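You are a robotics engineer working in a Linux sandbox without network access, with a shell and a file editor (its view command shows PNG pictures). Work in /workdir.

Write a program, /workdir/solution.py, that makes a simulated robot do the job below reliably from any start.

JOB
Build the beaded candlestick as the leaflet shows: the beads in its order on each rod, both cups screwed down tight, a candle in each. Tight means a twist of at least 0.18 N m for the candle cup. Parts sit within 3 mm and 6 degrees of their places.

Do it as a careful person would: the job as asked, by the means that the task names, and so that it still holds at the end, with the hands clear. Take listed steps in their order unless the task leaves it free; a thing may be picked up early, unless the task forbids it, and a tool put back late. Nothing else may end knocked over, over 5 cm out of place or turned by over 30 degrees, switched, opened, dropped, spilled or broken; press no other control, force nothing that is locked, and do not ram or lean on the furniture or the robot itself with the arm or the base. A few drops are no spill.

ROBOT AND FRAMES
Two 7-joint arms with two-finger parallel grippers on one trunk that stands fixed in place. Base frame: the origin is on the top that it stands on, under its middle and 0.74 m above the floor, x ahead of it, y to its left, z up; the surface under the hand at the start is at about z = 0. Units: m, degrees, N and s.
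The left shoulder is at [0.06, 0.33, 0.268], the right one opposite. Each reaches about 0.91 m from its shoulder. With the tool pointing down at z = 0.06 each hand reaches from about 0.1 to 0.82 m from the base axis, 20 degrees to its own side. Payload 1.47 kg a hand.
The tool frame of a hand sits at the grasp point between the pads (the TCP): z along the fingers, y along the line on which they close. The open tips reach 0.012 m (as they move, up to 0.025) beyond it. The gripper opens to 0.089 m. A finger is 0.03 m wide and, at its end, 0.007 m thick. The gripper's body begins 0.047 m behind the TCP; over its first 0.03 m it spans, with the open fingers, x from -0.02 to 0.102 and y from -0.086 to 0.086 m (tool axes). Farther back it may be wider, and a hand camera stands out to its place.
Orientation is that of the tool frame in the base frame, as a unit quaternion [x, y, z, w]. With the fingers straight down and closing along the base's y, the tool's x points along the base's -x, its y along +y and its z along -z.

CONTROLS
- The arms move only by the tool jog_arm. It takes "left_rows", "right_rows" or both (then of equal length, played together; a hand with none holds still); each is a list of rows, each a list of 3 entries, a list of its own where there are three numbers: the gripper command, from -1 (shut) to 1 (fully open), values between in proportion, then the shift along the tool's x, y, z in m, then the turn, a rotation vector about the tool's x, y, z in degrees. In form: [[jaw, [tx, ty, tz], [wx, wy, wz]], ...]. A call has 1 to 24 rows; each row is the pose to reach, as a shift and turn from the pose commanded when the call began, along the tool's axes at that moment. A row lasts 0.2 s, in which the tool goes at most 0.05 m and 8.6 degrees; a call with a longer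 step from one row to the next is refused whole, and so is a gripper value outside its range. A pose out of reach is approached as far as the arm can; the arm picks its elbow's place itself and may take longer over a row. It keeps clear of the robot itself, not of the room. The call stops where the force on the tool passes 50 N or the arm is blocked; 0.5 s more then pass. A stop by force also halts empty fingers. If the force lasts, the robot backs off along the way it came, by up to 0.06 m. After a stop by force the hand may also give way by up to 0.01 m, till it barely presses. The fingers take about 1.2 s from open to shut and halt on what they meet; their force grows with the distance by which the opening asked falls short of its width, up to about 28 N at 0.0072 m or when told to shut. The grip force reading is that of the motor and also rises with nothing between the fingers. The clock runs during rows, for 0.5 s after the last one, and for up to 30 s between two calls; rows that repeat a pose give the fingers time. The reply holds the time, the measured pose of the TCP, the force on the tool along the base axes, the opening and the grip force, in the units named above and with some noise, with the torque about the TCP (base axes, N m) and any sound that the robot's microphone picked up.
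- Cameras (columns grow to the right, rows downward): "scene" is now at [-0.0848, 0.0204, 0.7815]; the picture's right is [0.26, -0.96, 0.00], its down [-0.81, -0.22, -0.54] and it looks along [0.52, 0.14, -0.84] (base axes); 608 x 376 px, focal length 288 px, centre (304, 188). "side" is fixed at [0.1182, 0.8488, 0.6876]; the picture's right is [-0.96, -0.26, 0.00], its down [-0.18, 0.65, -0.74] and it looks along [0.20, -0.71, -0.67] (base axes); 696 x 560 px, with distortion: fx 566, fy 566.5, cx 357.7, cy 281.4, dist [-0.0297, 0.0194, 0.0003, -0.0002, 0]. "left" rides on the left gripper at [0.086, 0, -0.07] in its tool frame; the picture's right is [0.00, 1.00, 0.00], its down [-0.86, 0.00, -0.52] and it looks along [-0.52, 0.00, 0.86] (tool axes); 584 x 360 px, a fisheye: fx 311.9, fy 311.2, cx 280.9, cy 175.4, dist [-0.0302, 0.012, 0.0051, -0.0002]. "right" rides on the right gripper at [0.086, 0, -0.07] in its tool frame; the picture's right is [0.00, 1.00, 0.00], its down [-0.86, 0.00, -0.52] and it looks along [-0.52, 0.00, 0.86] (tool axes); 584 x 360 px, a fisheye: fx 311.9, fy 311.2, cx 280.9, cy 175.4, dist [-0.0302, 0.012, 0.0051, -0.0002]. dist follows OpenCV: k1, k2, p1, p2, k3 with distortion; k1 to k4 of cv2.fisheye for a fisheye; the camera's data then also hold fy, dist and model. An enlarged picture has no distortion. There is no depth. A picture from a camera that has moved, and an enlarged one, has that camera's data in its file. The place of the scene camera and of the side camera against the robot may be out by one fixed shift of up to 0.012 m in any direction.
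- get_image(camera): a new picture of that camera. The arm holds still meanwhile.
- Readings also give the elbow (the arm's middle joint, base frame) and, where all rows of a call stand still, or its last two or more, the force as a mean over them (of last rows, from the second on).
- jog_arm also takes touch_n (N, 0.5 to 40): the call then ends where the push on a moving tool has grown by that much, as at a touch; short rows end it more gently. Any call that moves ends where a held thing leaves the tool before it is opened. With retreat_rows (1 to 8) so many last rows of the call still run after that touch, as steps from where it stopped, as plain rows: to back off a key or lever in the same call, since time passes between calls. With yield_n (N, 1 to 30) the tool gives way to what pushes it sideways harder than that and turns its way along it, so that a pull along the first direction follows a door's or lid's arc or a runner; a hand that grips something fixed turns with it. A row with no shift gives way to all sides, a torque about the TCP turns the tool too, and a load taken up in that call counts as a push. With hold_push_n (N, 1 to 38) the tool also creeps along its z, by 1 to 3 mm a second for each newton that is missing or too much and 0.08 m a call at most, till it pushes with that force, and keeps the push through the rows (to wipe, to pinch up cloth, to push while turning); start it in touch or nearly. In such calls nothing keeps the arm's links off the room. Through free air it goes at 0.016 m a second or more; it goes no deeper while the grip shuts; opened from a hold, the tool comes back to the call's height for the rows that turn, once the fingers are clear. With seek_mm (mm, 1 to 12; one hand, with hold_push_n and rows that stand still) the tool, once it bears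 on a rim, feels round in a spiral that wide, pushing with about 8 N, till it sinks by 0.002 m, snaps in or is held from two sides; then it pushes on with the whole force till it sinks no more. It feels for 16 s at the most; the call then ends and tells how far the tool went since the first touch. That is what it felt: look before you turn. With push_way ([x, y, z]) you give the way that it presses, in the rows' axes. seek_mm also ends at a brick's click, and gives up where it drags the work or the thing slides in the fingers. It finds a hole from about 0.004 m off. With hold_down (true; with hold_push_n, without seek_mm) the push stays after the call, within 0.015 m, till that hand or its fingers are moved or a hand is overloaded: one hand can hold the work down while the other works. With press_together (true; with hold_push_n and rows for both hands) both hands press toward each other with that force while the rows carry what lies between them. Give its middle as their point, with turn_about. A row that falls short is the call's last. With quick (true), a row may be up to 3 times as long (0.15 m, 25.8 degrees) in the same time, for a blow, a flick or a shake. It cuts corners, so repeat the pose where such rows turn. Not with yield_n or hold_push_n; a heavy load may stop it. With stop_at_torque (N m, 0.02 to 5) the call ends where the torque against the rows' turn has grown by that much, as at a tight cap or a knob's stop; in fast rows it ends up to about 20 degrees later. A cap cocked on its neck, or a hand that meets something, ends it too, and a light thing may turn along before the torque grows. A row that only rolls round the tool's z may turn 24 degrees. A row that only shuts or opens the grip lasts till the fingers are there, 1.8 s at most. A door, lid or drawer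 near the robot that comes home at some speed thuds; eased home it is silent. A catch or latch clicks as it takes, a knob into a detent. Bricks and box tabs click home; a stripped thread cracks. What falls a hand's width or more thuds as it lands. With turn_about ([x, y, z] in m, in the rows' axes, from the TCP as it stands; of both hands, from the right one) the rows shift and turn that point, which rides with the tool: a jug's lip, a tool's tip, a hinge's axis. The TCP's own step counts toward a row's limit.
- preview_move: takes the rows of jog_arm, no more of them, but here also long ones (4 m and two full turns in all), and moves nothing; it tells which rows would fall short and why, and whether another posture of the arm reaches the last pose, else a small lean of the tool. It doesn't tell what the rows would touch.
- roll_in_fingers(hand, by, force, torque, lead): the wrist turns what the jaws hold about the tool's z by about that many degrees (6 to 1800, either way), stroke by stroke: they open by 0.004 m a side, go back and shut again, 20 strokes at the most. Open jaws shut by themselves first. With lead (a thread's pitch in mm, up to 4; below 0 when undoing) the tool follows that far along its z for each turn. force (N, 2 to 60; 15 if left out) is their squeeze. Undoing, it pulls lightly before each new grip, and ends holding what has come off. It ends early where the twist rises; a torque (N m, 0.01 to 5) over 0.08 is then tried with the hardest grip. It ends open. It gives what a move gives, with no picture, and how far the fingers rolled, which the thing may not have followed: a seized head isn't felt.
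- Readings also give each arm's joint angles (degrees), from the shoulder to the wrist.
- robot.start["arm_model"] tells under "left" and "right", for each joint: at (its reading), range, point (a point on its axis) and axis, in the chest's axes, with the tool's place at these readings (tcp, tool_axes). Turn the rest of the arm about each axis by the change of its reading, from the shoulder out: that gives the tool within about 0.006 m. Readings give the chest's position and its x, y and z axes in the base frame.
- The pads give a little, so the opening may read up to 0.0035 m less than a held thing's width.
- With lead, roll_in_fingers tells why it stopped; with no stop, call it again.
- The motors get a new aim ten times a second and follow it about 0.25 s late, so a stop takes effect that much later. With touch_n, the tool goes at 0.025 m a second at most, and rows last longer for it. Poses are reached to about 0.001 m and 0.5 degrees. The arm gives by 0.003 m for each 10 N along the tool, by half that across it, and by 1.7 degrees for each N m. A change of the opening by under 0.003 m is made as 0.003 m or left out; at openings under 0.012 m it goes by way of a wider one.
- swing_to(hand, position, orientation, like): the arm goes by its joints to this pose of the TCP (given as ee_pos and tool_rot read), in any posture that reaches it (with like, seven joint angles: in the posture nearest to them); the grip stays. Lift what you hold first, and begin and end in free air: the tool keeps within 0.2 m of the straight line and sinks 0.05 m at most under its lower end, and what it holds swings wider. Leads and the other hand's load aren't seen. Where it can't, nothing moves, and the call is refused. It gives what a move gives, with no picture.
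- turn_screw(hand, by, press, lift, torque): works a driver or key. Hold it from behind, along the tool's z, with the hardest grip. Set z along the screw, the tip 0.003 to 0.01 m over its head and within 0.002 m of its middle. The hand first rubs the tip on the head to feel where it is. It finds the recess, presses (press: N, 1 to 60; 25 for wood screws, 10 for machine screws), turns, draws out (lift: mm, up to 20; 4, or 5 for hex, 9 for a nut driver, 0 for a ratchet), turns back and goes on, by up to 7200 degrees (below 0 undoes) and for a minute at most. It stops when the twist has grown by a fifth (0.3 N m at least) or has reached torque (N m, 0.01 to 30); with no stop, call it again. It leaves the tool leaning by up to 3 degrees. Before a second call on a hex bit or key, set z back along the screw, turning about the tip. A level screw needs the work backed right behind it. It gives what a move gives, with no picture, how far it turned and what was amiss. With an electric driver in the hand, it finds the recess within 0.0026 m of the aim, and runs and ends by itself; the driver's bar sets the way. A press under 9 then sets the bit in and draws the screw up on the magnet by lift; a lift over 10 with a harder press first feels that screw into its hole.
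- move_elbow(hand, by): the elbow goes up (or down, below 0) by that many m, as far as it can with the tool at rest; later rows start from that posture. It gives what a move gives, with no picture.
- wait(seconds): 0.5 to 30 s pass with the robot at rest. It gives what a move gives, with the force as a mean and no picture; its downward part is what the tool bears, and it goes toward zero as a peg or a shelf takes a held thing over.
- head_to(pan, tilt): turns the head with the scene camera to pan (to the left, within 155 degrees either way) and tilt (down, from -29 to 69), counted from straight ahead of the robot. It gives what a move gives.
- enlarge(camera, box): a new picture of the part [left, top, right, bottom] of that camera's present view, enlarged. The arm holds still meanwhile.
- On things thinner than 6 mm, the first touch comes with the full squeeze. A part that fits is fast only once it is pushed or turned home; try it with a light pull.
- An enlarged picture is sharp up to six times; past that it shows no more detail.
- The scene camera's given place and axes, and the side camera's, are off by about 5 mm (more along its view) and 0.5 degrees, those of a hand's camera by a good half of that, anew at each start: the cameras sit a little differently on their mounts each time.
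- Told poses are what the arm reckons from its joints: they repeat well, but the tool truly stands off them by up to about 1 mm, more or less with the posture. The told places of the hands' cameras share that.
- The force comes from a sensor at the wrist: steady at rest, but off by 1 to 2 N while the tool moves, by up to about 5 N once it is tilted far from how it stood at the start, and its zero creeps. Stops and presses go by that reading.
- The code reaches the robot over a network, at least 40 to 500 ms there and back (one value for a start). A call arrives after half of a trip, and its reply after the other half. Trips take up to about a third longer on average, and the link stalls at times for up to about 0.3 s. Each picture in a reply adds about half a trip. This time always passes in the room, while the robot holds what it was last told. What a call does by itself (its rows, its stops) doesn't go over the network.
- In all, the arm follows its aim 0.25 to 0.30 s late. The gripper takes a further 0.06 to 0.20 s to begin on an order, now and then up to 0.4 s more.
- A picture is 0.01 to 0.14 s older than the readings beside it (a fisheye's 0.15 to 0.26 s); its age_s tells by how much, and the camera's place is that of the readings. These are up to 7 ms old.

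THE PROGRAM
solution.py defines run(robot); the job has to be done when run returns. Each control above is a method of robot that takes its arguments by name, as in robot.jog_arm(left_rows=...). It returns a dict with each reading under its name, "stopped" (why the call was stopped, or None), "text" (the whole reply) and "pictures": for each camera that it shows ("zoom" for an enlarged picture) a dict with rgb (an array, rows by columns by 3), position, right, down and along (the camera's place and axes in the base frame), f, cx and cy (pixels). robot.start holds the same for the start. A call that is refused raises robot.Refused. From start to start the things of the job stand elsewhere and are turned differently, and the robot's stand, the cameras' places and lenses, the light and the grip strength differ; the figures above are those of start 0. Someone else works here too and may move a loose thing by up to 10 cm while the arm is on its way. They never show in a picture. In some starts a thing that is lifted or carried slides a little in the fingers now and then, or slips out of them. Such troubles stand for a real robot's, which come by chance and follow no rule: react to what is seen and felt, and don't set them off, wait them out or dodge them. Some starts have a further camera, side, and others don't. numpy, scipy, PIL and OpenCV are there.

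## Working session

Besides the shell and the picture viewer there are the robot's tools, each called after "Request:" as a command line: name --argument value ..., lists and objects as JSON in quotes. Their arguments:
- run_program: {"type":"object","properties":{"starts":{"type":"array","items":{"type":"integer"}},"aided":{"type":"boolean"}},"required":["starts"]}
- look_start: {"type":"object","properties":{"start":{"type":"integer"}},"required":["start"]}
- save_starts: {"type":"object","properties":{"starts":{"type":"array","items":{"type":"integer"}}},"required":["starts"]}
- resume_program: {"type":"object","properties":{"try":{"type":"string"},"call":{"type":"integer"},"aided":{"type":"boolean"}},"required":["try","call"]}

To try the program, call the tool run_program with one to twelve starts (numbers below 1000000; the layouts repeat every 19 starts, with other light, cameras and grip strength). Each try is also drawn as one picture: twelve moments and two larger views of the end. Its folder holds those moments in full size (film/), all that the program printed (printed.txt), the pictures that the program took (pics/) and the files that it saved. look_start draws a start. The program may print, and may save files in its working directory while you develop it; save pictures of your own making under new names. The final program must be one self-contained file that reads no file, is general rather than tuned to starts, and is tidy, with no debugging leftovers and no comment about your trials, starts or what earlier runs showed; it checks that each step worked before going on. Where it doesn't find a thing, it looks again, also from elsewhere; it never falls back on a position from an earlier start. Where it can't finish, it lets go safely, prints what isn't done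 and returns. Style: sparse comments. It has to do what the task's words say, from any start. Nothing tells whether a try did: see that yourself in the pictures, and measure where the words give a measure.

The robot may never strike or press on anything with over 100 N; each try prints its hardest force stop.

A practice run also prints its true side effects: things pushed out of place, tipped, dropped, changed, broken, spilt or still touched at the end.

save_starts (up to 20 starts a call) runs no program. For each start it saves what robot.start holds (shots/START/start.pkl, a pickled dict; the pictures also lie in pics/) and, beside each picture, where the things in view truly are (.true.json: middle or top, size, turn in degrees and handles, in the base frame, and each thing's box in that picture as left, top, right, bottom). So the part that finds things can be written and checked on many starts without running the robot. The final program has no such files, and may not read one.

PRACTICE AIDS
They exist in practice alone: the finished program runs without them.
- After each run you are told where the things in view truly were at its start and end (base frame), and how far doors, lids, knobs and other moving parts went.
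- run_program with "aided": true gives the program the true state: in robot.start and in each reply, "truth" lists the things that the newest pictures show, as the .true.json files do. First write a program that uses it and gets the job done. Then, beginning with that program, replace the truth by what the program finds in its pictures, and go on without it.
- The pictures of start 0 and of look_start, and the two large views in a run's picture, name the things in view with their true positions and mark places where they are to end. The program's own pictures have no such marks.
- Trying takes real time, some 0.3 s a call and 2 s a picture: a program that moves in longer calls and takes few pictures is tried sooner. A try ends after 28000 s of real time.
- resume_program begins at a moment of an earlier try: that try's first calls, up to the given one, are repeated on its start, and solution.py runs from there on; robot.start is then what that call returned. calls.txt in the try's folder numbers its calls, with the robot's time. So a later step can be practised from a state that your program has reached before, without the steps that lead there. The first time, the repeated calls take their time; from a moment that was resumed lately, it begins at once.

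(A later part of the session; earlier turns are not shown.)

```bash
cd /workdir && cat src/00_head.py src/10_kin.py src/20_space.py
```

```text
import copy
import math
from collections import namedtuple
from contextlib import suppress
from functools import cache, reduce
from itertools import product

import cv2
import numpy as np
from scipy.spatial.transform import Rotation

# ---------------------------------------------------------------- arm geometry

SHOULDER = {"left": np.array([0.06, 0.33, 0.268]), "right": np.array([0.06, -0.33, 0.268])}
JOINT_SIGN = {"left": np.array([-1, 1, -1, 1, -1, 1, -1]), "right": np.ones(7)}
JOINT_LOW = np.radians([-175, -116, -175, -3, -175, -95, -175])
JOINT_HIGH = np.radians([175, 118, 175, 181, 175, 178, 175])
EASY_LOW = np.radians([-166, -66, -85, 25, -76, 18, -170])
EASY_HIGH = np.radians([166, 85, 85, 166, 76, 165, 170])
# With the upper arm farther back than this, swing_to may choose another posture than the one asked for.
ELBOW_BACK, SHOULDER_BACK = -0.12, math.radians(-46)
REST = {"left": np.radians([38, -39, -60, 116, -17, 98, 20]), "right": np.radians([-20, -40, 26, 137, -2, 87, -66])}
UPPER_ARM = np.array([0.0525, 0, 0.293])
FOREARM = np.array([-0.0775, 0, 0.3425])
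WRIST = np.array([-0.076, 0, 0.247])
HALF_TURN = np.diag([-1.0, -1.0, 1.0])
UP = np.array([0.0, 0.0, 1.0])


def unit(v):
    v = np.asarray(v, float)
    return v / np.maximum(np.linalg.norm(v, axis=-1, keepdims=True), 1e-12)


def angle_between(a, b):
    return np.degrees(np.arccos(np.clip((a * b).sum(-1), -1, 1)))


def about(axis, angle):
    c, s = np.cos(angle), np.sin(angle)
    i, j = (axis + 1) % 3, (axis + 2) % 3
    R = np.zeros(np.shape(angle) + (3, 3))
    R[..., axis, axis] = 1
    R[..., i, i], R[..., j, j], R[..., j, i], R[..., i, j] = c, c, s, -s
    return R


def frame_on(axis):
    """Axes whose z is the given one."""
    x = unit(np.cross(axis, (0.31, 0.95, 0.07)))
    return np.stack([x, np.cross(axis, x), axis], -1)


def tool_down(yaw, tilt=0.0):
    """Fingers down, the camera looking toward yaw; a tilt above zero lowers the camera."""
    return about(2, np.radians(yaw)) @ np.diag([-1.0, 1.0, -1.0]) @ about(1, -np.radians(tilt))


def link_frames(hand, q):
    """Origins and axes of links 1 to 6 and of the tool, for postures q (n by 7, radians)."""
    q = np.atleast_2d(q) * JOINT_SIGN[hand]
    R = [about(2, q[:, 0])]
    for k in range(1, 7):
        R.append(R[-1] @ about(1 if k % 2 else 2, q[:, k]))
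    shoulder = np.broadcast_to(SHOULDER[hand], (len(q), 3))
    elbow = shoulder + R[2] @ UPPER_ARM
    wrist = elbow + R[3] @ FOREARM
    R[6] = R[6] @ HALF_TURN
    return [shoulder, shoulder, elbow, elbow, wrist, wrist, wrist + R[5] @ WRIST], R


def postures(hand, p, R, step=4.0):
    """The easy postures that reach a tool pose, sampled along the last joint."""
    q7 = np.tile(np.radians(np.arange(-174, 174.1, step)), 2)
    side = np.repeat([1, -1], len(q7) // 2)
    R6 = R @ HALF_TURN @ about(2, -q7)
    d = p - R6 @ WRIST - SHOULDER[hand]
    a, b = np.linalg.norm(UPPER_ARM), np.linalg.norm(FOREARM)
    bend = ((d * d).sum(1) - a * a - b * b) / (2 * a * b)
    q4 = math.atan2(UPPER_ARM[0], UPPER_ARM[2]) - math.atan2(FOREARM[0], FOREARM[2]) + np.arccos(np.clip(bend, -1, 1))
    fold = about(1, q4)
    w = unit(UPPER_ARM + fold @ FOREARM)
    along = (fold[:, :, 2] * w).sum(1)
    e = fold[:, :, 2] - along[:, None] * w
    d, y6 = unit(d), R6[:, :, 1]
    y_along = (y6 * d).sum(1)
    e1 = y6 - y_along[:, None] * d
    c = -along * y_along / np.maximum(np.linalg.norm(e, axis=1) * np.linalg.norm(e1, axis=1), 1e-9)
    valid = (np.abs(bend) < 1) & (np.abs(c) < 1)
    c, e, e1 = np.clip(c, -1, 1), unit(e), unit(e1)
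    f = c[:, None] * e1 + (side * np.sqrt(1 - c * c))[:, None] * np.cross(d, e1)
    R3 = np.stack([d, f, np.cross(d, f)], 2) @ np.stack([w, e, np.cross(w, e)], 1)
    M = (R3 @ fold).transpose(0, 2, 1) @ R6
    q5, q6 = np.arctan2(-M[:, 0, 1], M[:, 1, 1]), np.arctan2(-M[:, 2, 0], M[:, 2, 2])
    found = []
    for s in (1, -1):
        q1 = np.arctan2(s * R3[:, 1, 2], s * R3[:, 0, 2])
        q3 = np.arctan2(s * R3[:, 2, 1], -s * R3[:, 2, 0])
        q2 = s * np.arccos(np.clip(R3[:, 2, 2], -1, 1))
        found.append(np.stack([q1, q2, q3, q4, q5, q6, q7], 1)[valid])
    q = np.concatenate(found) * JOINT_SIGN[hand]
    return q[((q > EASY_LOW) & (q < EASY_HIGH)).all(1)]


# ---------------------------------------------------------------- free space

# link, x, y, z, radius; the left arm mirrors y
LINK_BALLS = np.array([
    (0, 0, 0, -0.07, 0.05), (0, 0, 0, 0, 0.052),
    (1, 0, 0.075, 0, 0.05), (1, 0, 0.08, 0.06, 0.05), (1, 0, 0.07, 0.12, 0.052), (1, 0, 0, 0.14, 0.05),
    (2, -0.0525, 0, -0.10, 0.048), (2, -0.035, 0.015, -0.06, 0.048), (2, 0, 0.045, 0, 0.048), (2, 0, 0, 0, 0.046),
    (3, 0, -0.05, 0, 0.046), (3, -0.04, -0.06, 0.02, 0.046), (3, -0.0775, -0.04, 0.05, 0.048),
    (3, -0.0775, 0, 0.11, 0.046), (3, -0.0775, 0, 0.17, 0.046),
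    (4, 0, 0, -0.13, 0.044), (4, 0, -0.04, -0.09, 0.04), (4, 0, -0.065, -0.045, 0.04), (4, 0, -0.06, 0, 0.043),
    (5, 0, 0, 0, 0.043), (5, -0.076, 0, -0.012, 0.046), (5, -0.076, 0, 0.045, 0.041), (5, -0.035, 0, 0.02, 0.04),
])
BALL_LINK = LINK_BALLS[:, 0].astype(int)
TRUNK_BALLS = np.array(
    [(0.06, y, z, 0.051) for y in (0.33, -0.33) for z in np.arange(0.02, 0.19, 0.027)]
    + [(0.06 + 0.054 * math.cos(a), y + 0.054 * math.sin(a), 0.002, 0.011)
       for y in (0.33, -0.33) for a in np.arange(0, 6.28, 0.2)]
    + [(-0.02, 0.33, 0.04, 0.04), (-0.02, -0.33, 0.04, 0.04)]
    + [(0, 0, 0.01, 0.048), (0, 0, 0.045, 0.05), (0.02, 0, 0.1, 0.04), (-0.03, 0, 0.1, 0.04), (-0.09, 0, 0.1, 0.04)]
    + [(-0.02 - 0.16 * (z - 0.1), 0, z, 0.035) for z in np.arange(0.14, 0.75, 0.04)]
    + [(-0.1, 0, 0.8, 0.09)])
CORNERS = np.array([(x, y, z) for x in (-1, 1) for y in (-1, 1) for z in (-1, 1)], float)
FULL_OPEN = 0.089
PAD_HALF = 0.016


def tip_reach(width):
    """How far the finger tips stand beyond the TCP at an opening."""
    return math.sqrt(0.055 ** 2 - ((width - 0.018) / 2) ** 2) - 0.0299


def hand_boxes(width, shut_to=None):
    """Middles and half sizes of boxes round the hand; the first two are the pads, swept down to shut_to."""
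    inner = width if shut_to is None else shut_to
    tip, back, w = max(tip_reach(width), tip_reach(inner)), tip_reach(width), width / 2
    finger = [
        (-PAD_HALF, PAD_HALF, inner / 2, w + 0.007, back - 0.042, tip),
        (-0.0095, 0.0095, inner / 2 + 0.007, w + 0.0145, back - 0.052, tip - 0.008),
        (-0.014, 0.014, min(inner / 2 + 0.002, 0.014), w + 0.016, -0.05, tip - 0.041),
        (-0.008, 0.008, inner / 2 + 0.012, w + 0.032, back - 0.075, tip - 0.051),
        (-0.008, 0.008, 0.045, min(w + 0.051, 0.087), back - 0.1, tip - 0.062),
    ]
    boxes = [(x0, x1, s * y0, s * y1, z0, z1) for x0, x1, y0, y1, z0, z1 in finger for s in (1, -1)] + [
        (-0.026, 0.026, -0.051, 0.051, -0.08, -0.047), (-0.036, 0.036, -0.05, 0.05, -0.18, -0.08),
        (-0.054, -0.026, -0.016, 0.016, -0.114, -0.077), (0.073, 0.107, -0.021, 0.021, -0.094, -0.058),
        (0.03, 0.08, -0.008, 0.008, -0.12, -0.078),
    ]
    boxes = np.array(boxes).reshape(-1, 3, 2)
    return boxes.mean(2), np.abs(boxes[..., 1] - boxes[..., 0]) / 2


# The robot's own guard halts a hand well short of the shoulder posts: rings of balls (x, radius, ball, height).
GUARD_RINGS = ([(0.075, 0.0722, 0.004, 0.04)] + [(0.075, 0.0715, 0.016, z) for z in (0.055, 0.07, 0.085)]
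               + [(0.065, 0.07, 0.023, z) for z in (0.1, 0.125, 0.15, 0.175)])
GUARDED_POSTS = np.array([(x + (r - ball) * math.cos(a), y + (r - ball) * math.sin(a), z, ball)
                          for (x, r, ball, z), y in product(GUARD_RINGS, (0.33, -0.33)) for a in np.arange(-2.1, 2.11, 14 * ball)])
FEET = np.array([(0.06, 0.33, 0), (0.06, -0.33, 0), (-0.03, 0, 0)])


def as_balls(points, radius):
    return np.column_stack([points, np.full(len(points), radius)])


def box_corners(boxes):
    return (boxes[0][:, None] + CORNERS * boxes[1][:, None]).reshape(-1, 3)


def box_distance(coordinates, middle, half):
    """Signed distance to a box; the coordinates run along the first axis."""
    d = [np.abs(c - m) - h for c, m, h in zip(coordinates, middle, half)]
    return np.sqrt(sum(np.maximum(v, 0) ** 2 for v in d)) + np.minimum(reduce(np.maximum, d), 0)


def boxes_to_balls(p, R, boxes, balls):
    """Least gap between the hand's boxes at n poses and balls (m by 4, or n by m by 4)."""
    gap = np.full(len(p), 1.0)
    if balls.shape[-2]:
        local = np.ascontiguousarray(np.moveaxis((balls[..., :3] - p[:, None]) @ R, -1, 0), np.float32)
        distance = reduce(np.minimum, (box_distance(local, *box) for box in zip(*np.float32(boxes))))
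        gap = (distance - balls[..., 3]).min(1)
    return gap


def ball_gaps(a, b):
    """Least gap between two sets of balls, for each of n postures."""
    if not b.shape[-2]:
        return np.full(len(a), 1.0)
    d = np.sqrt(sum((a[:, :, None, k] - b[..., None, :, k]) ** 2 for k in range(3)))
    return (d - a[:, :, None, 3] - b[..., None, :, 3]).min((1, 2))


def arm_balls(hand, origins, axes):
    centres = LINK_BALLS[:, 1:4] * (1, 1 if hand == "right" else -1, 1)
    at = np.stack([origins[k] + axes[k] @ c for k, c in zip(BALL_LINK, centres)], 1)
    return np.concatenate([at, np.broadcast_to(LINK_BALLS[:, 4:], at.shape[:2] + (1,))], 2)


def whole_arm_balls(hand, q, width):
    origins, axes = link_frames(hand, q)
    local = [(0, 0, z, 0.052) for z in (-0.08, -0.12, -0.16)] + [(0.09, 0, -0.076, 0.03), (0.055, 0, -0.1, 0.02)]
    for s in (1, -1):
        local += [(0, s * (width / 2 + 0.005), z, 0.022) for z in (0.008, -0.02)] + [(0, s * 0.058, -0.06, 0.032)]
    local = np.array(local)
    hand_balls = np.column_stack([origins[6][0] + local[:, :3] @ axes[6][0].T, local[:, 3]])
    return np.vstack([arm_balls(hand, origins, axes)[0], hand_balls])


class Slab:
    """A flat box on the table: a parts board or the candlestick's base plate."""

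    def __init__(self, middle, yaw, half, top):
        self.middle, self.yaw, self.half, self.top = np.array(middle, float), yaw, np.array(half, float), top

    def local(self, points):
        return (points[..., :2] - self.middle) @ about(2, self.yaw)[:2, :2]

    def world(self, xy, z):
        xy = self.middle + np.asarray(xy) @ about(2, self.yaw)[:2, :2].T
        return np.concatenate([xy, np.full(xy.shape[:-1] + (1,), z)], -1)

    def outside(self, points):
        return box_distance(np.moveaxis(self.local(points), -1, 0), (0, 0), self.half)

    def gap(self, points, wider=0.0):
        a, b = self.outside(points) - wider, points[..., 2] - self.top
        return np.hypot(np.maximum(a, 0), np.maximum(b, 0)) + np.minimum(np.maximum(a, b), 0)

    def rim(self, spacing):
        """Points along the top's edges, and the edges' directions."""
        corners = self.world(self.half * [(1, 1), (-1, 1), (-1, -1), (1, -1)], self.top)
        points, ways = [], []
        for a, b in zip(corners, np.roll(corners, -1, 0)):
            t = np.linspace(0, 1, int(np.linalg.norm(b - a) / spacing) + 1, endpoint=False)[:, None]
            points.append(a + t * (b - a))
            ways.append(unit(b - a) + 0 * t)
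        return np.vstack(points), np.vstack(ways)


class Room:
    """The walls, the shelf over the back of the table and the leaflet's stand, placed by its front edge's middle."""

    SHELF_DEPTH, SHELF_Z = 0.265, 0.645
    LEAFLET_HALF, LEAFLET_RISE = 0.209, np.array([0.152, 0, 0.268])

    def __init__(self, side_wall, back_wall, leaflet, leaflet_yaw=0.0):
        self.side_wall, self.back_wall = side_wall, back_wall
        self.leaflet, self.leaflet_yaw = np.array(leaflet), leaflet_yaw

    def leaflet_gap(self, points):
        x, y, z = np.moveaxis((points - self.leaflet) @ about(2, self.leaflet_yaw), -1, 0)
        back, _, up = unit(self.LEAFLET_RISE)
        return np.maximum(np.maximum(z * back - x * up, z - self.LEAFLET_RISE[2]), np.abs(y) - self.LEAFLET_HALF)

    def gap(self, points):
        x, y, z = np.moveaxis(points, -1, 0)
        shelf = np.maximum(self.back_wall - self.SHELF_DEPTH - x, self.SHELF_Z - z)
        brackets = np.maximum(self.back_wall - 0.04 - x, 0.45 - z)
        far_end = np.maximum(self.side_wall + 1.25 - y, z - 0.12)
        return np.minimum.reduce([y - self.side_wall, self.back_wall - x, shelf, brackets, far_end,
                                  self.leaflet_gap(points)])


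class Space:
    """What one arm has to keep clear of."""

    def __init__(self, hand, room, slabs, things, other_arm):
        self.hand, self.room, self.slabs, self.things = hand, room, slabs, things
        self.robot = np.vstack([TRUNK_BALLS, other_arm])
        self.solid = np.vstack([things, self.robot + (0, 0, 0, 0.006)])
        self.guarded = np.vstack([GUARDED_POSTS, other_arm + (0, 0, 0, 0.02)])
        own = np.hypot(*(self.robot[:, :2] - SHOULDER[hand][:2]).T) < 0.09
        self.foreign = self.robot[~(own & (self.robot[:, 2] < 0.2))]
        tall = things[things[:, 2] + things[:, 3] > 0.05]
        self.tall = tall[np.unique(np.round(tall[:, :3] / 0.012), axis=0, return_index=True)[1]]

    def ground_gap(self, points):
        return np.min([points[..., 2]] + [slab.gap(points, 0.0015) for slab in self.slabs], 0)

    def hand_gap(self, p, R, boxes, sink=0.0):
        """Gap between the hand at n poses and everything but its own arm; the ground counts as lower by sink."""
        corners = p[:, None] + box_corners(boxes) @ np.swapaxes(R, -1, -2)
        gap = np.minimum(self.ground_gap(corners) + sink, self.room.gap(corners) - 0.005).min(1)
        low, high, R = corners.min(1), corners.max(1), np.broadcast_to(R, (len(p), 3, 3))
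        for start, (balls, spare) in product(range(0, len(p), 24), ((self.solid, 0), (self.guarded, 0.007))):
            part, reach = slice(start, start + 24), balls[:, 3:] + 0.03
            near = ((balls[:, :3] + reach > low[part].min(0)) & (balls[:, :3] - reach < high[part].max(0))).all(1)
            apart = boxes_to_balls(p[part], R[part], boxes, balls[near])
            gap[part] = np.minimum(gap[part], apart + spare * np.sign(apart))
        return np.minimum(gap, 0.03)

    def arm_gap(self, q, boxes):
        """Gap between the links at n postures and everything, the arm's own hand included."""
        origins, axes = link_frames(self.hand, q)
        balls = arm_balls(self.hand, origins, axes)
        moving, far = balls[:, BALL_LINK >= 1], balls[:, BALL_LINK >= 3]
        gap = (np.minimum(self.room.gap(moving[..., :3]), moving[..., 2] - 0.04) - moving[..., 3]).min(1) - 0.01
        return np.minimum.reduce([
            gap, ball_gaps(moving, self.foreign) - 0.01, ball_gaps(far, self.robot), ball_gaps(far, self.tall) - 0.015,
            ball_gaps(balls[:, BALL_LINK >= 4], balls[:, BALL_LINK <= 1]),
            boxes_to_balls(origins[6], axes[6], boxes, balls[:, BALL_LINK <= 3]) - 0.014])

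    def path_gaps(self, q, boxes, headroom):
        """For n postures, the gaps of the links to the room and to all else, of the hand, and of both to the headroom."""
        origins, axes = link_frames(self.hand, q)
        balls = arm_balls(self.hand, origins, axes)
        return np.column_stack([
            (self.room.gap(balls[..., :3]) - balls[..., 3]).min(1) - 0.01,
            self.arm_gap(q, boxes) + 0.008, self.hand_gap(origins[6], axes[6], boxes),
            np.minimum(boxes_to_balls(origins[6], axes[6], boxes, headroom), ball_gaps(balls[:, BALL_LINK >= 3], headroom))])


def jacobian(hand, q):
    origins, axes = link_frames(hand, q)
    spin = np.stack([axes[k][:, :, 1 if k % 2 else 2] for k in range(7)], 1) * JOINT_SIGN[hand][:, None]
    lever = origins[6][:, None] - np.stack(origins, 1)
    return np.concatenate([np.cross(spin, lever), 0.3 * spin], 2).transpose(0, 2, 1), origins[6], axes[6]


def follow_line(space, q, p, R, boxes):
    """The posture in which a straight move of the tool to p, R ends, and the share of the way that the arm has clear."""
    _, (p0,), (R0,) = jacobian(space.hand, q)
    turn = Rotation.from_matrix(R @ R0.T).as_rotvec()
    steps = int(max(np.linalg.norm(p - p0) / 0.015, np.linalg.norm(turn) / 0.1)) + 1
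    path = [q]
    for t in np.arange(1, steps + 1) / steps:
        aim = Rotation.from_rotvec(turn * t).as_matrix() @ R0
        for _ in range(2):
            (J,), (at,), (axes,) = jacobian(space.hand, q)
            error = np.r_[p0 + t * (p - p0) - at, 0.3 * Rotation.from_matrix(aim @ axes.T).as_rotvec()]
            q = q + J.T @ np.linalg.solve(J @ J.T + 1e-5 * np.eye(6), error)
        if np.abs(error).max() > 0.003 or (q < JOINT_LOW + 0.07).any() or (q > JOINT_HIGH - 0.07).any():
            break
        path.append(q)
    gap = space.arm_gap(np.array(path), boxes)
    last = np.cumprod(gap > min(0.003, gap[0] - 0.001)).sum() - 1
    return path[last], last / steps


def ranked_postures(space, p, R, boxes, near):
    """A few clear and unlike postures for a tool pose with their costs, the best first."""
    q = postures(space.hand, p, R, 6.0)
    elbow = link_frames(space.hand, q)[0][2]
    behind = 30 * np.maximum(ELBOW_BACK - elbow[:, 0], 0) + 40 * np.maximum(SHOULDER_BACK - q[:, 1], 0) ** 2
    q, behind = q[elbow[:, 2] > 0.3], behind[elbow[:, 2] > 0.3]
    if not len(q):
        return q, np.zeros(0)
    slack = np.minimum(q - EASY_LOW, EASY_HIGH - q)
    agility = np.linalg.svd(jacobian(space.hand, q)[0], compute_uv=False)[:, -1]
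    cost = (np.abs(q - near) @ (0.15, 0.15, 0.15, 0.1, 0.12, 0.1, 0.05) + 0.15 * np.abs(q[:, [2, 4]]).sum(1)
            + 2 * np.maximum(0.25 - slack, 0).sum(1) + 20 * np.maximum(0.07 - agility, 0) + behind)
    order = np.argsort(cost)[:60]
    order = order[agility[order] > 0.025]
    q, cost = q[order], cost[order]
    if not len(q):
        return q, cost
    gap = space.arm_gap(q, boxes)
    cost = cost + 30 * np.maximum(0.03 - gap, 0)
    order = []
    for i in np.argsort(cost):
        if gap[i] > 0.004 and len(order) < 6 and (np.abs(q[order] - q[i]).max(1) > 0.25).all():
            order.append(i)
    return q[order], cost[order]


def joint_route(space, headroom, start, goal, boxes, rng):
    """Postures from start to goal that are joined by clear straight lines of the joints, or None."""
    ends = space.path_gaps(np.array([start, goal]), boxes, headroom)

    def clear(a, b):
        q = np.linspace(a, b, int(np.abs(b - a).max() / 0.06) + 2)
        apart = np.abs(q[:, None] - (start, goal)).max(2, keepdims=True)
        need = np.minimum((ends - 0.002 + 0.03 * apart).min(1), 0.022)
        return all((space.path_gaps(q[i::4], boxes, headroom) >= need[i::4]).all() for i in range(min(4, len(q))))

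    if clear(start, goal):
        return [start, goal]
    trees = [[(start, None)], [(goal, None)]]
    for attempt in range(500):
        grow, other = trees[attempt % 2], trees[1 - attempt % 2]
        spread = min(0.25 + attempt / 120, 1.3)
        aim = np.clip(start + rng.random() * (goal - start) + rng.normal(0, spread, 7), EASY_LOW, EASY_HIGH)
        aim[1] = max(aim[1], SHOULDER_BACK - 0.0005 * max(attempt - 250, 0))
        parent = min(grow, key=lambda node: np.linalg.norm(node[0] - aim))
        aim = parent[0] + (aim - parent[0]) * min(1, 1.0 / np.abs(aim - parent[0]).max())
        origins = link_frames(space.hand, aim)[0]
        if origins[6][0, 2] > 0.55 or origins[2][0, 0] < ELBOW_BACK - 0.0001 * attempt or not clear(parent[0], aim):
            continue
        grow.append((aim, parent))
        link = min(other, key=lambda node: np.linalg.norm(node[0] - aim))
        if clear(aim, link[0]):
            route = []
            for node in (grow[-1], link) if attempt % 2 == 0 else (link, grow[-1]):
                route.reverse()
                while node:
                    route.append(node[0])
                    node = node[1]
            short = [0]
            while short[-1] < len(route) - 1:
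                i = short[-1]
                short.append(next(j for j in range(len(route) - 1, i, -1) if j == i + 1 or clear(route[i], route[j])))
            return [route[i] for i in short]
    return None
```

```bash
cd /workdir && cat src/50_rig.py src/55_world.py src/60_plan.py
```

```text
# ---------------------------------------------------------------- moving and looking

HANDS = ("left", "right")
FELL_SHORT = "the arm fell short"


class Trouble(Exception):
    """A step didn't work; the caller looks again and tries another way."""


def other(hand):
    return HANDS[hand == "left"]


class Rig:
    """The robot, with the poses and openings that it was last told."""

    def __init__(self, robot):
        self.robot, self.state = robot, robot.start
        self.aim = {hand: self.pose(hand) for hand in HANDS}
        self.opening = {hand: self.width(hand) for hand in HANDS}
        self.offset = {camera: np.zeros(6) for camera in HANDS + ("scene",)}
        self.grey, self.rng = {}, np.random.default_rng(0)

    def call(self, name, **arguments):
        try:
            reply = getattr(self.robot, name)(**arguments)
        except self.robot.Refused as refusal:
            raise Trouble(f"{name} was refused: {refusal}") from None
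        if "left_ee_pos" in reply:
            self.state = reply
        return reply

    def pose(self, hand):
        return np.array(self.state[hand + "_ee_pos"]), Rotation.from_quat(self.state[hand + "_tool_rot"]).as_matrix()

    def joints(self, hand):
        return np.radians(self.state[hand + "_joint angles"])

    def width(self, hand):
        return self.state[hand + "_gripper_width"]

    def force(self, hand):
        return np.array(self.state[hand + "_contact_force"])

    def twist(self, hand):
        return self.state[hand + "_wrist_torque"][2]

    def balls(self, hand):
        return whole_arm_balls(hand, self.joints(hand), self.width(hand))

    def jaw(self, hand):
        return float(np.clip(2 * self.opening[hand] / FULL_OPEN - 1, -1, 1))

    def grip(self, hand, opening):
        self.opening[hand] = min(opening, FULL_OPEN)
        self.call("jog_arm", **{hand + "_rows": [[self.jaw(hand), [0, 0, 0], [0, 0, 0]]] * 2})
        return self.width(hand)

    def line(self, hand, p, R=None, speed=0.15, **options):
        """A straight move of the tool; returns why it was stopped, or None."""
        R = self.aim[hand][1] if R is None else R
        while True:
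            p0, R0 = self.aim[hand]
            shift, turn = R0.T @ (p - p0), Rotation.from_matrix(R0.T @ R).as_rotvec(degrees=True)
            count = int(max(np.linalg.norm(shift) / (0.2 * speed), np.linalg.norm(turn) / 7.5)) + 1
            shares = [min(i / count, 1) for i in range(1, min(count + 1, 24) + 1)]
            rows = [[self.jaw(hand), (shift * s).tolist(), (turn * s).tolist()] for s in shares]
            reply = self.call("jog_arm", **{hand + "_rows": rows}, **options)
            share = shares[-1]
            self.aim[hand] = p0 + share * (p - p0), R0 @ Rotation.from_rotvec(turn * share, degrees=True).as_matrix()
            missed = np.linalg.norm(self.pose(hand)[0] - self.aim[hand][0]) > 0.005
            if reply["stopped"] or missed:
                self.aim[hand] = self.pose(hand)
                return reply["stopped"] or FELL_SHORT
            if share == 1:
                return None

    def swing(self, space, headroom, goal, boxes):
        hand = space.hand
        route = joint_route(space, headroom, self.joints(hand), goal, boxes, self.rng)
        if route is None:
            raise Trouble("no clear way for the arm")
        legs = list(zip(route, route[1:]))
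        while legs:
            a, b = legs.pop(0)
            origins, axes = link_frames(hand, np.linspace(a, b, 9))
            tcp, R, halves = origins[6], axes[6][-1], [(a, (a + b) / 2), ((a + b) / 2, b)]
            bow = np.linalg.norm(tcp - np.linspace(tcp[0], tcp[-1], 9), axis=1).max()
            sag = tcp[[0, -1], 2].min() - tcp[:, 2].min()
            # Long legs that turn a held thing over may be taken by a detour, which doesn't mind the room.
            tumble = angle_between(axes[6][:, 2], axes[6][0, 2]).max() * (self.opening[hand] == 0)
            if bow > 0.08 or sag > 0.02 or tumble > 30:
                legs[:0] = halves
                continue
            try:
                stop = self.call("swing_to", hand=hand, position=tcp[-1].tolist(), like=np.degrees(b).tolist(),
                                 orientation=Rotation.from_matrix(R).as_quat().tolist())["stopped"]
                self.aim[hand] = tcp[-1], R
            except Trouble:
                if np.abs(b - a).max() > 0.3:
                    legs[:0] = halves
                    continue
                stop = self.line(hand, tcp[-1], R)
            elbows = link_frames(hand, np.array([b, self.joints(hand)]))[0][2]
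            if stop or np.linalg.norm(elbows[0] - elbows[1]) > 0.04 or abs(self.joints(hand)[5] - b[5]) > 0.3:
                self.aim[hand] = self.pose(hand)
                raise Trouble(f"the swing went astray: {stop}")

    def enlarge(self, camera, box):
        reply = self.call("enlarge", camera=camera, box=[int(round(edge)) for edge in box])
        view = View(reply["pictures"]["zoom"], self.offset[camera])
        view.camera, view.grey = camera, self.grey.get(camera, view.grey)
        view.hide_balls(TRUNK_BALLS - (0, 0, 0, 0.003))
        for hand in HANDS:
            view.hide_balls(self.balls(hand)[:(BALL_LINK <= 4).sum() if hand == camera else None])
        if camera in HANDS:
            view.width = self.width(camera)
            view.hide_hand(view.width)
        return view

    def look(self, hand, points):
        """An enlarged picture that takes in the points."""
        p, R = self.pose(hand)
        pixels = fisheye_pixel((points - p) @ R)
        half = max(np.ptp(pixels, axis=0).max() / 2 + 12, 48)
        middle = np.clip((pixels.min(0) + pixels.max(0)) / 2, 12, np.subtract(FISHEYE_SIZE, 12))
        return self.enlarge(hand, np.r_[np.maximum(middle - half, 0), np.minimum(middle + half, FISHEYE_SIZE)])


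def fisheye_pixel(local):
    """Where points of the tool's frame show in the hand's camera."""
    c = (local - MOUNT_AT) @ MOUNT_AXES.T
    angle = np.arctan2(np.hypot(c[..., :1], c[..., 1:2]), c[..., 2:])
    return (281, 175) + 312 * angle * (1 - 0.025 * angle ** 2) * unit(c[..., :2])


# ---------------------------------------------------------------- what stands on the table

TALL, SHORT = 0, 1
ROD_NAMES = ("tall", "short")
LEAFLET_ORDER = ((SPACER, ROUND, DISC, BARREL, DISC, ROUND, SMALL, SPACER, DISH, CUP),
                 (SPACER, BARREL, DISC, SMALL, ROUND, SPACER, DISH, CUP))
TIP_HEIGHTS, FIRST_SEAT, CUP_ENTRY, THREAD_DEGREES = (0.172, 0.136), 0.017, 0.002, 2100
PEGS = list(product((-0.06, 0, 0.06), (-0.1, -0.043, 0.014))) + [(0.008, 0.088), (-0.058, 0.088)]
RING = (0.066, 0.088)


class Stand:
    """The base plate with its two rods and what is on them."""

    def __init__(self):
        self.stacks, self.tips = ([], []), []
        self.turned, self.tight = [0, 0], [False, False]

    def stand_on(self, plate, way):
        self.tips = [plate.world((way * x, 0), z) for x, z in zip((0.05, -0.05), TIP_HEIGHTS)]

    @property
    def plate(self):
        along = self.tips[TALL] - self.tips[SHORT]
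        return Slab(np.mean(self.tips, 0)[:2], math.atan2(along[1], along[0]), PLATE_HALF, PLATE_TOP)

    def seats(self, rod):
        """The height of each part's bottom, and of the next one's."""
        seats = [FIRST_SEAT]
        for kind in self.stacks[rod]:
            if kind is CUP and not self.tight[rod]:
                seats[-1] = np.interp(self.turned[rod], (0, THREAD_DEGREES), (TIP_HEIGHTS[rod] - CUP_ENTRY, seats[-1]))
            seats.append(seats[-1] + {DISH: 0.005, CUP: 0.015}.get(kind, kind.height))
        return seats

    def parts(self, rod):
        return [Part(kind, np.r_[self.tips[rod][:2], seat - kind.bottom], UP)
                for kind, seat in zip(self.stacks[rod], self.seats(rod))]

    def mouth(self, rod):
        """Where the next part's bottom enters: the rod's tip or the cup's rim."""
        if CUP in self.stacks[rod]:
            return self.parts(rod)[self.stacks[rod].index(CUP)].at + CUP.top * UP
        return self.tips[rod]

    def landmark(self, rod):
        """The shape by which the mouth is found, and its place."""
        if CUP in self.stacks[rod]:
            return CUP, self.mouth(rod) - CUP.top * UP
        bare = TIP_HEIGHTS[rod] - self.seats(rod)[-1]
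        return next(end for end in ROD_ENDS if -end.bottom < bare), self.tips[rod]

    def balls(self, rod):
        tip = self.tips[rod]
        shaft = np.linspace(tip - 0.003 * UP, tip * (1, 1, 0), 50)
        collar = tip * (1, 1, 0) + circles((0.011, FIRST_SEAT), 16)[0]
        return np.vstack([as_balls(shaft, 0.003), as_balls(collar, 0)] + [part.balls for part in self.parts(rod)])

    @property
    def top(self):
        return max([TIP_HEIGHTS[TALL]] + [part.at[2] + part.kind.top for rod in (TALL, SHORT) for part in self.parts(rod)[-1:]])

    def support(self, views):
        """How well the pictures show the rods' ends and the uppermost parts where they are thought to be."""
        shifts, total = grid(0.004, 0.001), 0.0
        for rod in (TALL, SHORT):
            for shape, at in [self.landmark(rod)] + [(part.kind, part.at) for part in self.parts(rod)[-1:]]:
                total += pose_scores(shape, views, at + shifts, UP + 0 * shifts, 0.0006)[1].max()
        return total


class World:
    def __init__(self, room):
        self.room, self.stand, self.boards, self.parts, self.surveys = room, Stand(), [], [], 0
        self.vacant, self.board_shifts = [], [0, 0]

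    @property
    def slabs(self):
        return self.boards + ([self.stand.plate] if self.stand.tips else [])

    def on_board(self, k, spots):
        return self.boards[k].world(np.multiply(spots, (1, 1 if k else -1)), BOARD_TOP)

    def things(self, but=None):
        """Balls round everything on the table."""
        balls = [part.balls for part in self.parts if part is not but]
        balls += [as_balls(slab.rim(0.005)[0] - 0.003 * UP, 0) for slab in self.slabs]
        ring = circles([(0.017, 0.016), (0.012, 0.016), (0.017, 0.008)], 22)[0]
        for k in range(len(self.boards)):
            balls += [as_balls(self.on_board(k, PEGS) + 0.004 * UP, 0.0025), as_balls(self.on_board(k, RING) + ring, 0.0005)]
        balls += [self.stand.balls(rod) for rod in range(len(self.stand.tips))]
        return np.vstack(balls + [np.zeros((0, 4))])

    def headroom(self):
        """Large balls over wherever the rods may be, to keep the swings above them."""
        middle = self.stand.plate.middle if self.stand.tips else (0.3, 0.13)
        return as_balls(grid(0.1, 0.05) + np.r_[middle, self.stand.top - 0.055], 0.055)

    def read(self, views, held):
        """Finds the boards, the base and the loose parts."""
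        self.boards = sorted(slab_guesses(views, BOARD_HALF, BOARD_TOP, [], 2), key=lambda board: board.middle[1])
        options = []
        for plate, way in product(slab_guesses(views, PLATE_HALF, PLATE_TOP, self.boards, 2), (1, -1)):
            self.stand.stand_on(plate, way)
            options.append((self.stand.support(views) + 2 * plate.score, self.stand.tips))
        self.stand.tips = max(options, key=lambda option: option[0])[1]
        free = self.room.gap(TABLE) > 0.005
        for foot in ((0, 0, 0), *SHOULDER.values()):
            free &= np.linalg.norm((TABLE - foot)[..., :2], axis=-1) > 0.066
        for rod, tip in enumerate(self.stand.tips):
            free &= np.linalg.norm((TABLE - tip)[..., :2], axis=-1) > 0.018
            for view, part in product(views, self.stand.parts(rod)):
                view.hide(part.at + 1.1 * part.kind.hull)
        used = self.stand.stacks[TALL] + self.stand.stacks[SHORT] + held
        wanted = {kind: kind.count - used.count(kind) for kind in KINDS}
        before, self.parts = self.parts, find_parts(views, self.slabs, free, wanted, self.vacant)
        for part, old in product(self.parts, before):
            if np.linalg.norm(part.at - old.at) < 0.01:
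                part.failed = old.failed


# ---------------------------------------------------------------- choosing grasps

LEANS = np.arange(-90, 51, 10)
SIGHT_LEAN = -46
GRIP_HEIGHTS = {DISH: (0.004,), CUP: (0.007,), CANDLE: (0.018, 0.006, -0.006, -0.018)}
PAD_OFFSETS = (-0.0122, -0.011, -0.008, -0.004, 0, 0.004, 0.008, 0.011, 0.0122)
PAD_DEPTHS = (0.016, 0.012, 0.009, 0.007, 0.0055, 0.0045, 0.0036)
FINGER_PLAY = 0.004

Grasp = namedtuple("Grasp", "cost part p R lift hold widths style")
Style = namedtuple("Style", "placer rise slant play least")
Approach = namedtuple("Approach", "cost hand q high low R")


class Hold:
    """A part between the fingers, in the tool's frame; play is how far its axis may have been misjudged (degrees)."""

    def __init__(self, kind, at, axis, play=3.0):
        self.kind, self.at, self.axis, self.play = kind, at, axis, play
        self.taken, self.failures, self.barred = (at, axis), 0, []

    @property
    def key(self):
        return tuple(np.round(np.r_[self.at * 10, self.axis], 2))

    @property
    def bottom(self):
        return self.at + self.kind.bottom * self.axis

    @property
    def hull(self):
        return self.at + self.kind.hull @ frame_on(self.axis).T

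    @property
    def balls(self):
        reach = max(self.kind.height / 2 - 0.6 * self.kind.radius, 0)
        return as_balls(self.at + np.linspace(-reach, reach, 6)[:, None] * self.axis, 1.08 * self.kind.radius)

    @property
    def boxes(self):
        skin = self.at + self.kind.skin @ frame_on(self.axis).T
        slices = np.array_split(skin[skin[:, 0].argsort()], 4)
        low, high = np.array([piece.min(0) for piece in slices]), np.array([piece.max(0) for piece in slices])
        middles, halves = hand_boxes(2 * self.kind.radius)
        return np.vstack([middles, (low + high) / 2]), np.vstack([halves, (high - low) / 2 + 0.001])

    @property
    def releasing(self):
        return hand_boxes(2 * (self.kind.radius + FINGER_PLAY), 2 * self.kind.radius)


def turn_between(a, b):
    """The least rotation that takes one direction to another."""
    normal = np.cross(a, b)
    return Rotation.from_rotvec(unit(normal) * math.atan2(np.linalg.norm(normal), a @ b)).as_matrix()


def away_from_robot(at, slant):
    """The way up from a place; near one of the robot's feet it leans outward."""
    outward = (at - FEET) * (1, 1, 0)
    return UP + slant * np.interp(np.linalg.norm(outward, axis=1), (0.13, 0.21), (1, 0)) @ unit(outward)


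def grip_widths(kind, axis):
    """The least and the most that a part may measure between the fingers, for its axis in the tool's frame."""
    if abs(axis[1]) < 0.15:
        return 2 * kind.radius, 2 * kind.radius
    if abs(axis[1]) > 0.98:
        return kind.height, kind.height + 0.003
    return min(kind.height, 2 * kind.radius), 2 * kind.size


def grasp_options(part, space, style):
    """Grasps that stay above the ground, with what they cost before clearance counts. They close across the part's axis
    and come from its top; those without a placer only serve to move it, and need do neither."""
    kind, away, rough, options = part.kind, away_from_robot(part.at, style.slant), not style.placer, []
    frames = [(part.axis, False)] + [(-part.axis, False)] * (kind.is_bead or rough)
    if rough and (kind.is_bead or kind is CUP) and abs(part.axis[2]) < 0.99:
        frames.append((UP, True))
    for (up, any_way), lean in product(frames, LEANS):
        spots = np.array(list(product((0,) if any_way else GRIP_HEIGHTS.get(kind, (0,)), PAD_OFFSETS, PAD_DEPTHS)))
        margin = np.minimum(0.0147 - np.abs(spots[:, 1]), spots[:, 2] - 0.001)
        spot_cost = 1.6 * (np.maximum(0.009 - margin, 0) / 0.0055) ** 2 + 4 * np.abs(spots[:, 1]) - 10 * spots[:, 2]
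        spot_cost += 60 * np.maximum(-0.006 - spots[:, 0], 0) + 0.8 * abs(math.sin(math.radians(lean - SIGHT_LEAN)))
        side = unit(np.cross(UP if not any_way else part.axis, up) + (1e-6, 0, 0))
        R = np.stack([side, np.cross(up, side), up], 1) @ about(2, np.radians(np.arange(0, 360, 15))) @ tool_down(0, lean)
        for R in R[(R[:, 2, 2] < -0.3) & (np.abs(R[:, 2, 1]) < 0.55)]:
            axis = (up if kind.is_bead and not any_way else part.axis) @ R
            widths = grip_widths(kind, axis)
            corners = pad_corners(widths, style.play)
            middles = np.column_stack([spots[:, 1], 0 * margin, tip_reach(widths[0]) - spots[:, 2]]) - spots[:, :1] * axis
            p, lowest = part.at - middles @ R.T, corners[np.argsort(corners @ R[2])[:24]] @ R.T
            clear = (space.ground_gap(p[:, None] + lowest).min(1) > 0.0002).reshape(-1, len(PAD_DEPTHS))
            cost = spot_cost + 1.5 * abs(R[2, 1]) + abs(math.sin(2 * math.asin(0.99 * axis[1]))) + 0.4 * any_way
            lift = away - R[:, 1] * (away @ R[:, 1])
            for i in (len(PAD_DEPTHS) * np.arange(len(clear)) + clear.argmax(1))[clear.any(1)]:
                options.append(Grasp(cost[i], part, p[i], R, lift / max(lift[2], 0.4), Hold(kind, middles[i], axis), widths, style))
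    return options


@cache
def closing_boxes(widths, play):
    return hand_boxes(widths[1] + 2 * play, widths[0])


@cache
def pad_corners(widths, play):
    return box_corners(closing_boxes(widths, play))


def with_clearance(grasps, space):
    """Those of one part's grasps that the hand can come down to, with a cost for tight ones."""
    kept = []
    for widths in {grasp.widths for grasp in grasps}:
        group = [grasp for grasp in grasps if grasp.widths == widths]
        part, style = group[0].part, group[0].style
        boxes, gap = closing_boxes(widths, style.play), np.full(len(group), 1.0)
        p, R, lift = (np.array(column) for column in zip(*(grasp[2:5] for grasp in group)))
        for rise in (0, 0.012, 0.006, 0.019, 0.028, 0.04, 0.06):
            rows = np.flatnonzero(gap > style.least)
            if len(rows):
                at = p[rows] + rise * lift[rows]
                own = boxes_to_balls(at, R[rows], (boxes[0][4:], boxes[1][4:]), part.balls)
                gap[rows] = np.minimum.reduce([gap[rows], space.hand_gap(at, R[rows], boxes, 0.01), np.where(own > 0, 1, -1)])
        kept += [grasp._replace(cost=grasp.cost + 1.2 * (max(0.006 - g, 0) / 0.006) ** 2)
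                 for grasp, g in zip(group, gap) if g > style.least]
    return kept


def approach(space, low, R, shift, boxes, near):
    """A posture at a shift from a tool pose from which the arm comes straight to it, or None."""
    high = low + shift
    for q, cost in zip(*ranked_postures(space, high, R, boxes, near)):
        end, share = follow_line(space, q, low, R, boxes)
        if share == 1:
            return Approach(cost + 20 * max(0.02 - space.arm_gap(end[None], boxes)[0], 0), space.hand, q, high, low, R)
    return None


class Placer:
    """Finds how a hand lowers a held part onto one rod."""

    def __init__(self, stand, rod, spaces, near, margin=0.0005):
        self.stand, self.rod, self.spaces, self.near, self.margin = stand, rod, spaces, near, margin
        self.mouth, self.seat = stand.mouth(rod), stand.seats(rod)[-1]
        self.own, self.hover = stand.balls(rod), stand.top + 0.025
        self.postures, self.depths, self.plans = {}, {}, {}

    def tcp(self, hold, R, z):
        """Where the tool is with the part's bottom over the mouth at heights z."""
        return self.mouth * (1, 1, 0) + np.multiply.outer(z, UP) - R @ hold.bottom

    def heights(self, kind):
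        """The heights of the part's bottom from where it may first be let go down to where it is home."""
        if kind is CUP:
            return np.array([self.mouth[2] - CUP_ENTRY - 0.002])
        first = max(self.mouth[2] - (0.014 if kind is CANDLE else 0.025), self.seat + 0.005)
        return np.linspace(first, self.seat + 0.001, int((first - self.seat) / 0.004) + 2)

    def fall_cost(self, kind, z):
        fall = z - self.heights(kind)[-1]
        return 5 * fall + 25 * max(fall - 0.06, 0)

    def least(self, kind, z):
        """The gap to keep; only the way in, which can't be spared, may be tighter."""
        return np.where(z < self.heights(kind)[0] - 1e-6, 0.002, self.margin)

    def deepest(self, hold):
        """How low the part gets before the hand meets this rod or its beads, or None."""
        if hold.key not in self.depths:
            R, z = frame_on(hold.axis).T, self.heights(hold.kind)
            clear = np.cumprod(boxes_to_balls(self.tcp(hold, R, z), R, hold.releasing, self.own) > self.least(hold.kind, z))
            self.depths[hold.key] = z[clear.sum() - 1] if clear[0] else None
        return self.depths[hold.key]

    def ranked(self, hand, hold):
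        if (hand, hold.key[3:]) not in self.postures:
            found = []
            for R in about(2, np.radians(np.arange(0, 360, 20))) @ frame_on(hold.axis).T:
                q, cost = ranked_postures(self.spaces[hand], self.tcp(hold, R, self.hover), R, hold.boxes, self.near[hand])
                found += [(c, posture, R) for c, posture in zip(cost[:3], q)]
            self.postures[hand, hold.key[3:]] = sorted(found, key=lambda option: option[0])
        return self.postures[hand, hold.key[3:]]

    def lowest(self, hand, hold, q, R, start):
        """How low the part gets from a posture that holds it at a height over the mouth; None if not low enough."""
        space, deepest = self.spaces[hand], self.deepest(hold)
        if deepest is None:
            return None
        z = np.linspace(start, deepest, int((start - deepest) / 0.012) + 2)
        p = self.tcp(hold, R, z)
        need = np.minimum(0.007, boxes_to_balls(p, R, hold.releasing, self.own) - 1e-5)
        last = max(np.cumprod(space.hand_gap(p, R, hold.releasing, 0.005) > need).sum() - 1, 0)
        lowest = start + (z[last] - start) * follow_line(space, q, p[last], R, hold.boxes)[1]
        return lowest if lowest < self.heights(hold.kind)[0] + 1e-6 else None

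    def plan(self, hand, hold):
        """The best approach, or None; its low end is where the part is let go."""
        if (hand, hold.key) not in self.plans:
            best, deepest = None, self.deepest(hold)
            for cost, q, R in self.ranked(hand, hold) if deepest else ():
                if best and 0.4 * cost + self.fall_cost(hold.kind, deepest) > best.cost - 0.05:
                    break
                barred = any(np.trace(R.T @ before) > 2.7 for before in hold.barred)
                lowest = not barred and self.lowest(hand, hold, q, R, self.hover)
                if lowest and (not best or 0.4 * cost + self.fall_cost(hold.kind, lowest) < best.cost):
                    best = Approach(0.4 * cost + self.fall_cost(hold.kind, lowest), hand, q,
                                    self.tcp(hold, R, self.hover), self.tcp(hold, R, lowest), R)
            self.plans[hand, hold.key] = best
        return self.plans[hand, hold.key]


def choose_grasp(parts, spaces_without, near, style):
    """The best grasp on any of the parts and the approach to it, or None."""
    placer, spaces = style.placer, {part: spaces_without(part) for part in parts}
    options = [grasp._replace(cost=grasp.cost + part.reluctance(grasp))
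               for part in parts for grasp in grasp_options(part, spaces[part][None], style)]
    options.sort(key=lambda grasp: grasp.cost)
    best, best_cost, reaches = None, np.inf, {}
    for start in range(0, len(options), 200):
        if options[start].cost + 0.9 > best_cost:
            break
        chunk = []
        for part in parts:
            own = [grasp for grasp in options[start:start + 200] if grasp.part is part]
            chunk += with_clearance(own, spaces[part][None])
        if placer:
            chunk = [grasp for grasp in chunk if placer.deepest(grasp.hold)]
        fall = [placer.fall_cost(grasp.hold.kind, placer.deepest(grasp.hold)) if placer else 0 for grasp in chunk]
        for extra, grasp in sorted(zip(fall, chunk), key=lambda pair: pair[0] + pair[1].cost):
            if grasp.cost + extra + 0.7 > best_cost:
                break
            for hand in HANDS:
                key, space = (hand, grasp.part, grasp.R.tobytes()), spaces[grasp.part][hand]
                if key not in reaches:
                    boxes, shift = closing_boxes(grasp.widths, style.play), style.rise * grasp.lift
                    free = space.hand_gap(np.linspace(grasp.p, grasp.p + shift, 12), grasp.R, boxes, 0.01).min() > style.least
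                    reaches[key] = free and approach(space, grasp.p, grasp.R, shift, boxes, near[hand])
                down = reaches[key]
                if not down or grasp.cost + extra + 0.4 * down.cost + 0.2 > best_cost:
                    continue
                onto = placer.plan(hand, grasp.hold) if placer else down._replace(cost=0)
                if onto and grasp.cost + 0.4 * down.cost + onto.cost < best_cost:
                    best, best_cost = (grasp, down), grasp.cost + 0.4 * down.cost + onto.cost
    return best


def visible_share(p, R, boxes, balls, targets):
    """For the tool at n places, the share of the target points that its camera sees past the hand and the balls."""
    local = (targets - p[:, None]) @ R
    rays = MOUNT_AT + (local - MOUNT_AT)[:, :, None] * np.linspace(0.15, 0.95, 28)[:, None]
    gap = reduce(np.minimum, (box_distance(np.moveaxis(rays, -1, 0), *box) for box in list(zip(*boxes))[:11]))
    for ball in balls:
        gap = np.minimum(gap, np.linalg.norm(rays - ball[:3], axis=-1) - ball[3])
    pixel = fisheye_pixel(local)
    return ((gap.min(-1) > 0.002) & (np.abs(pixel - (292, 180)) < (200, 160)).all(-1)).mean(1)
```

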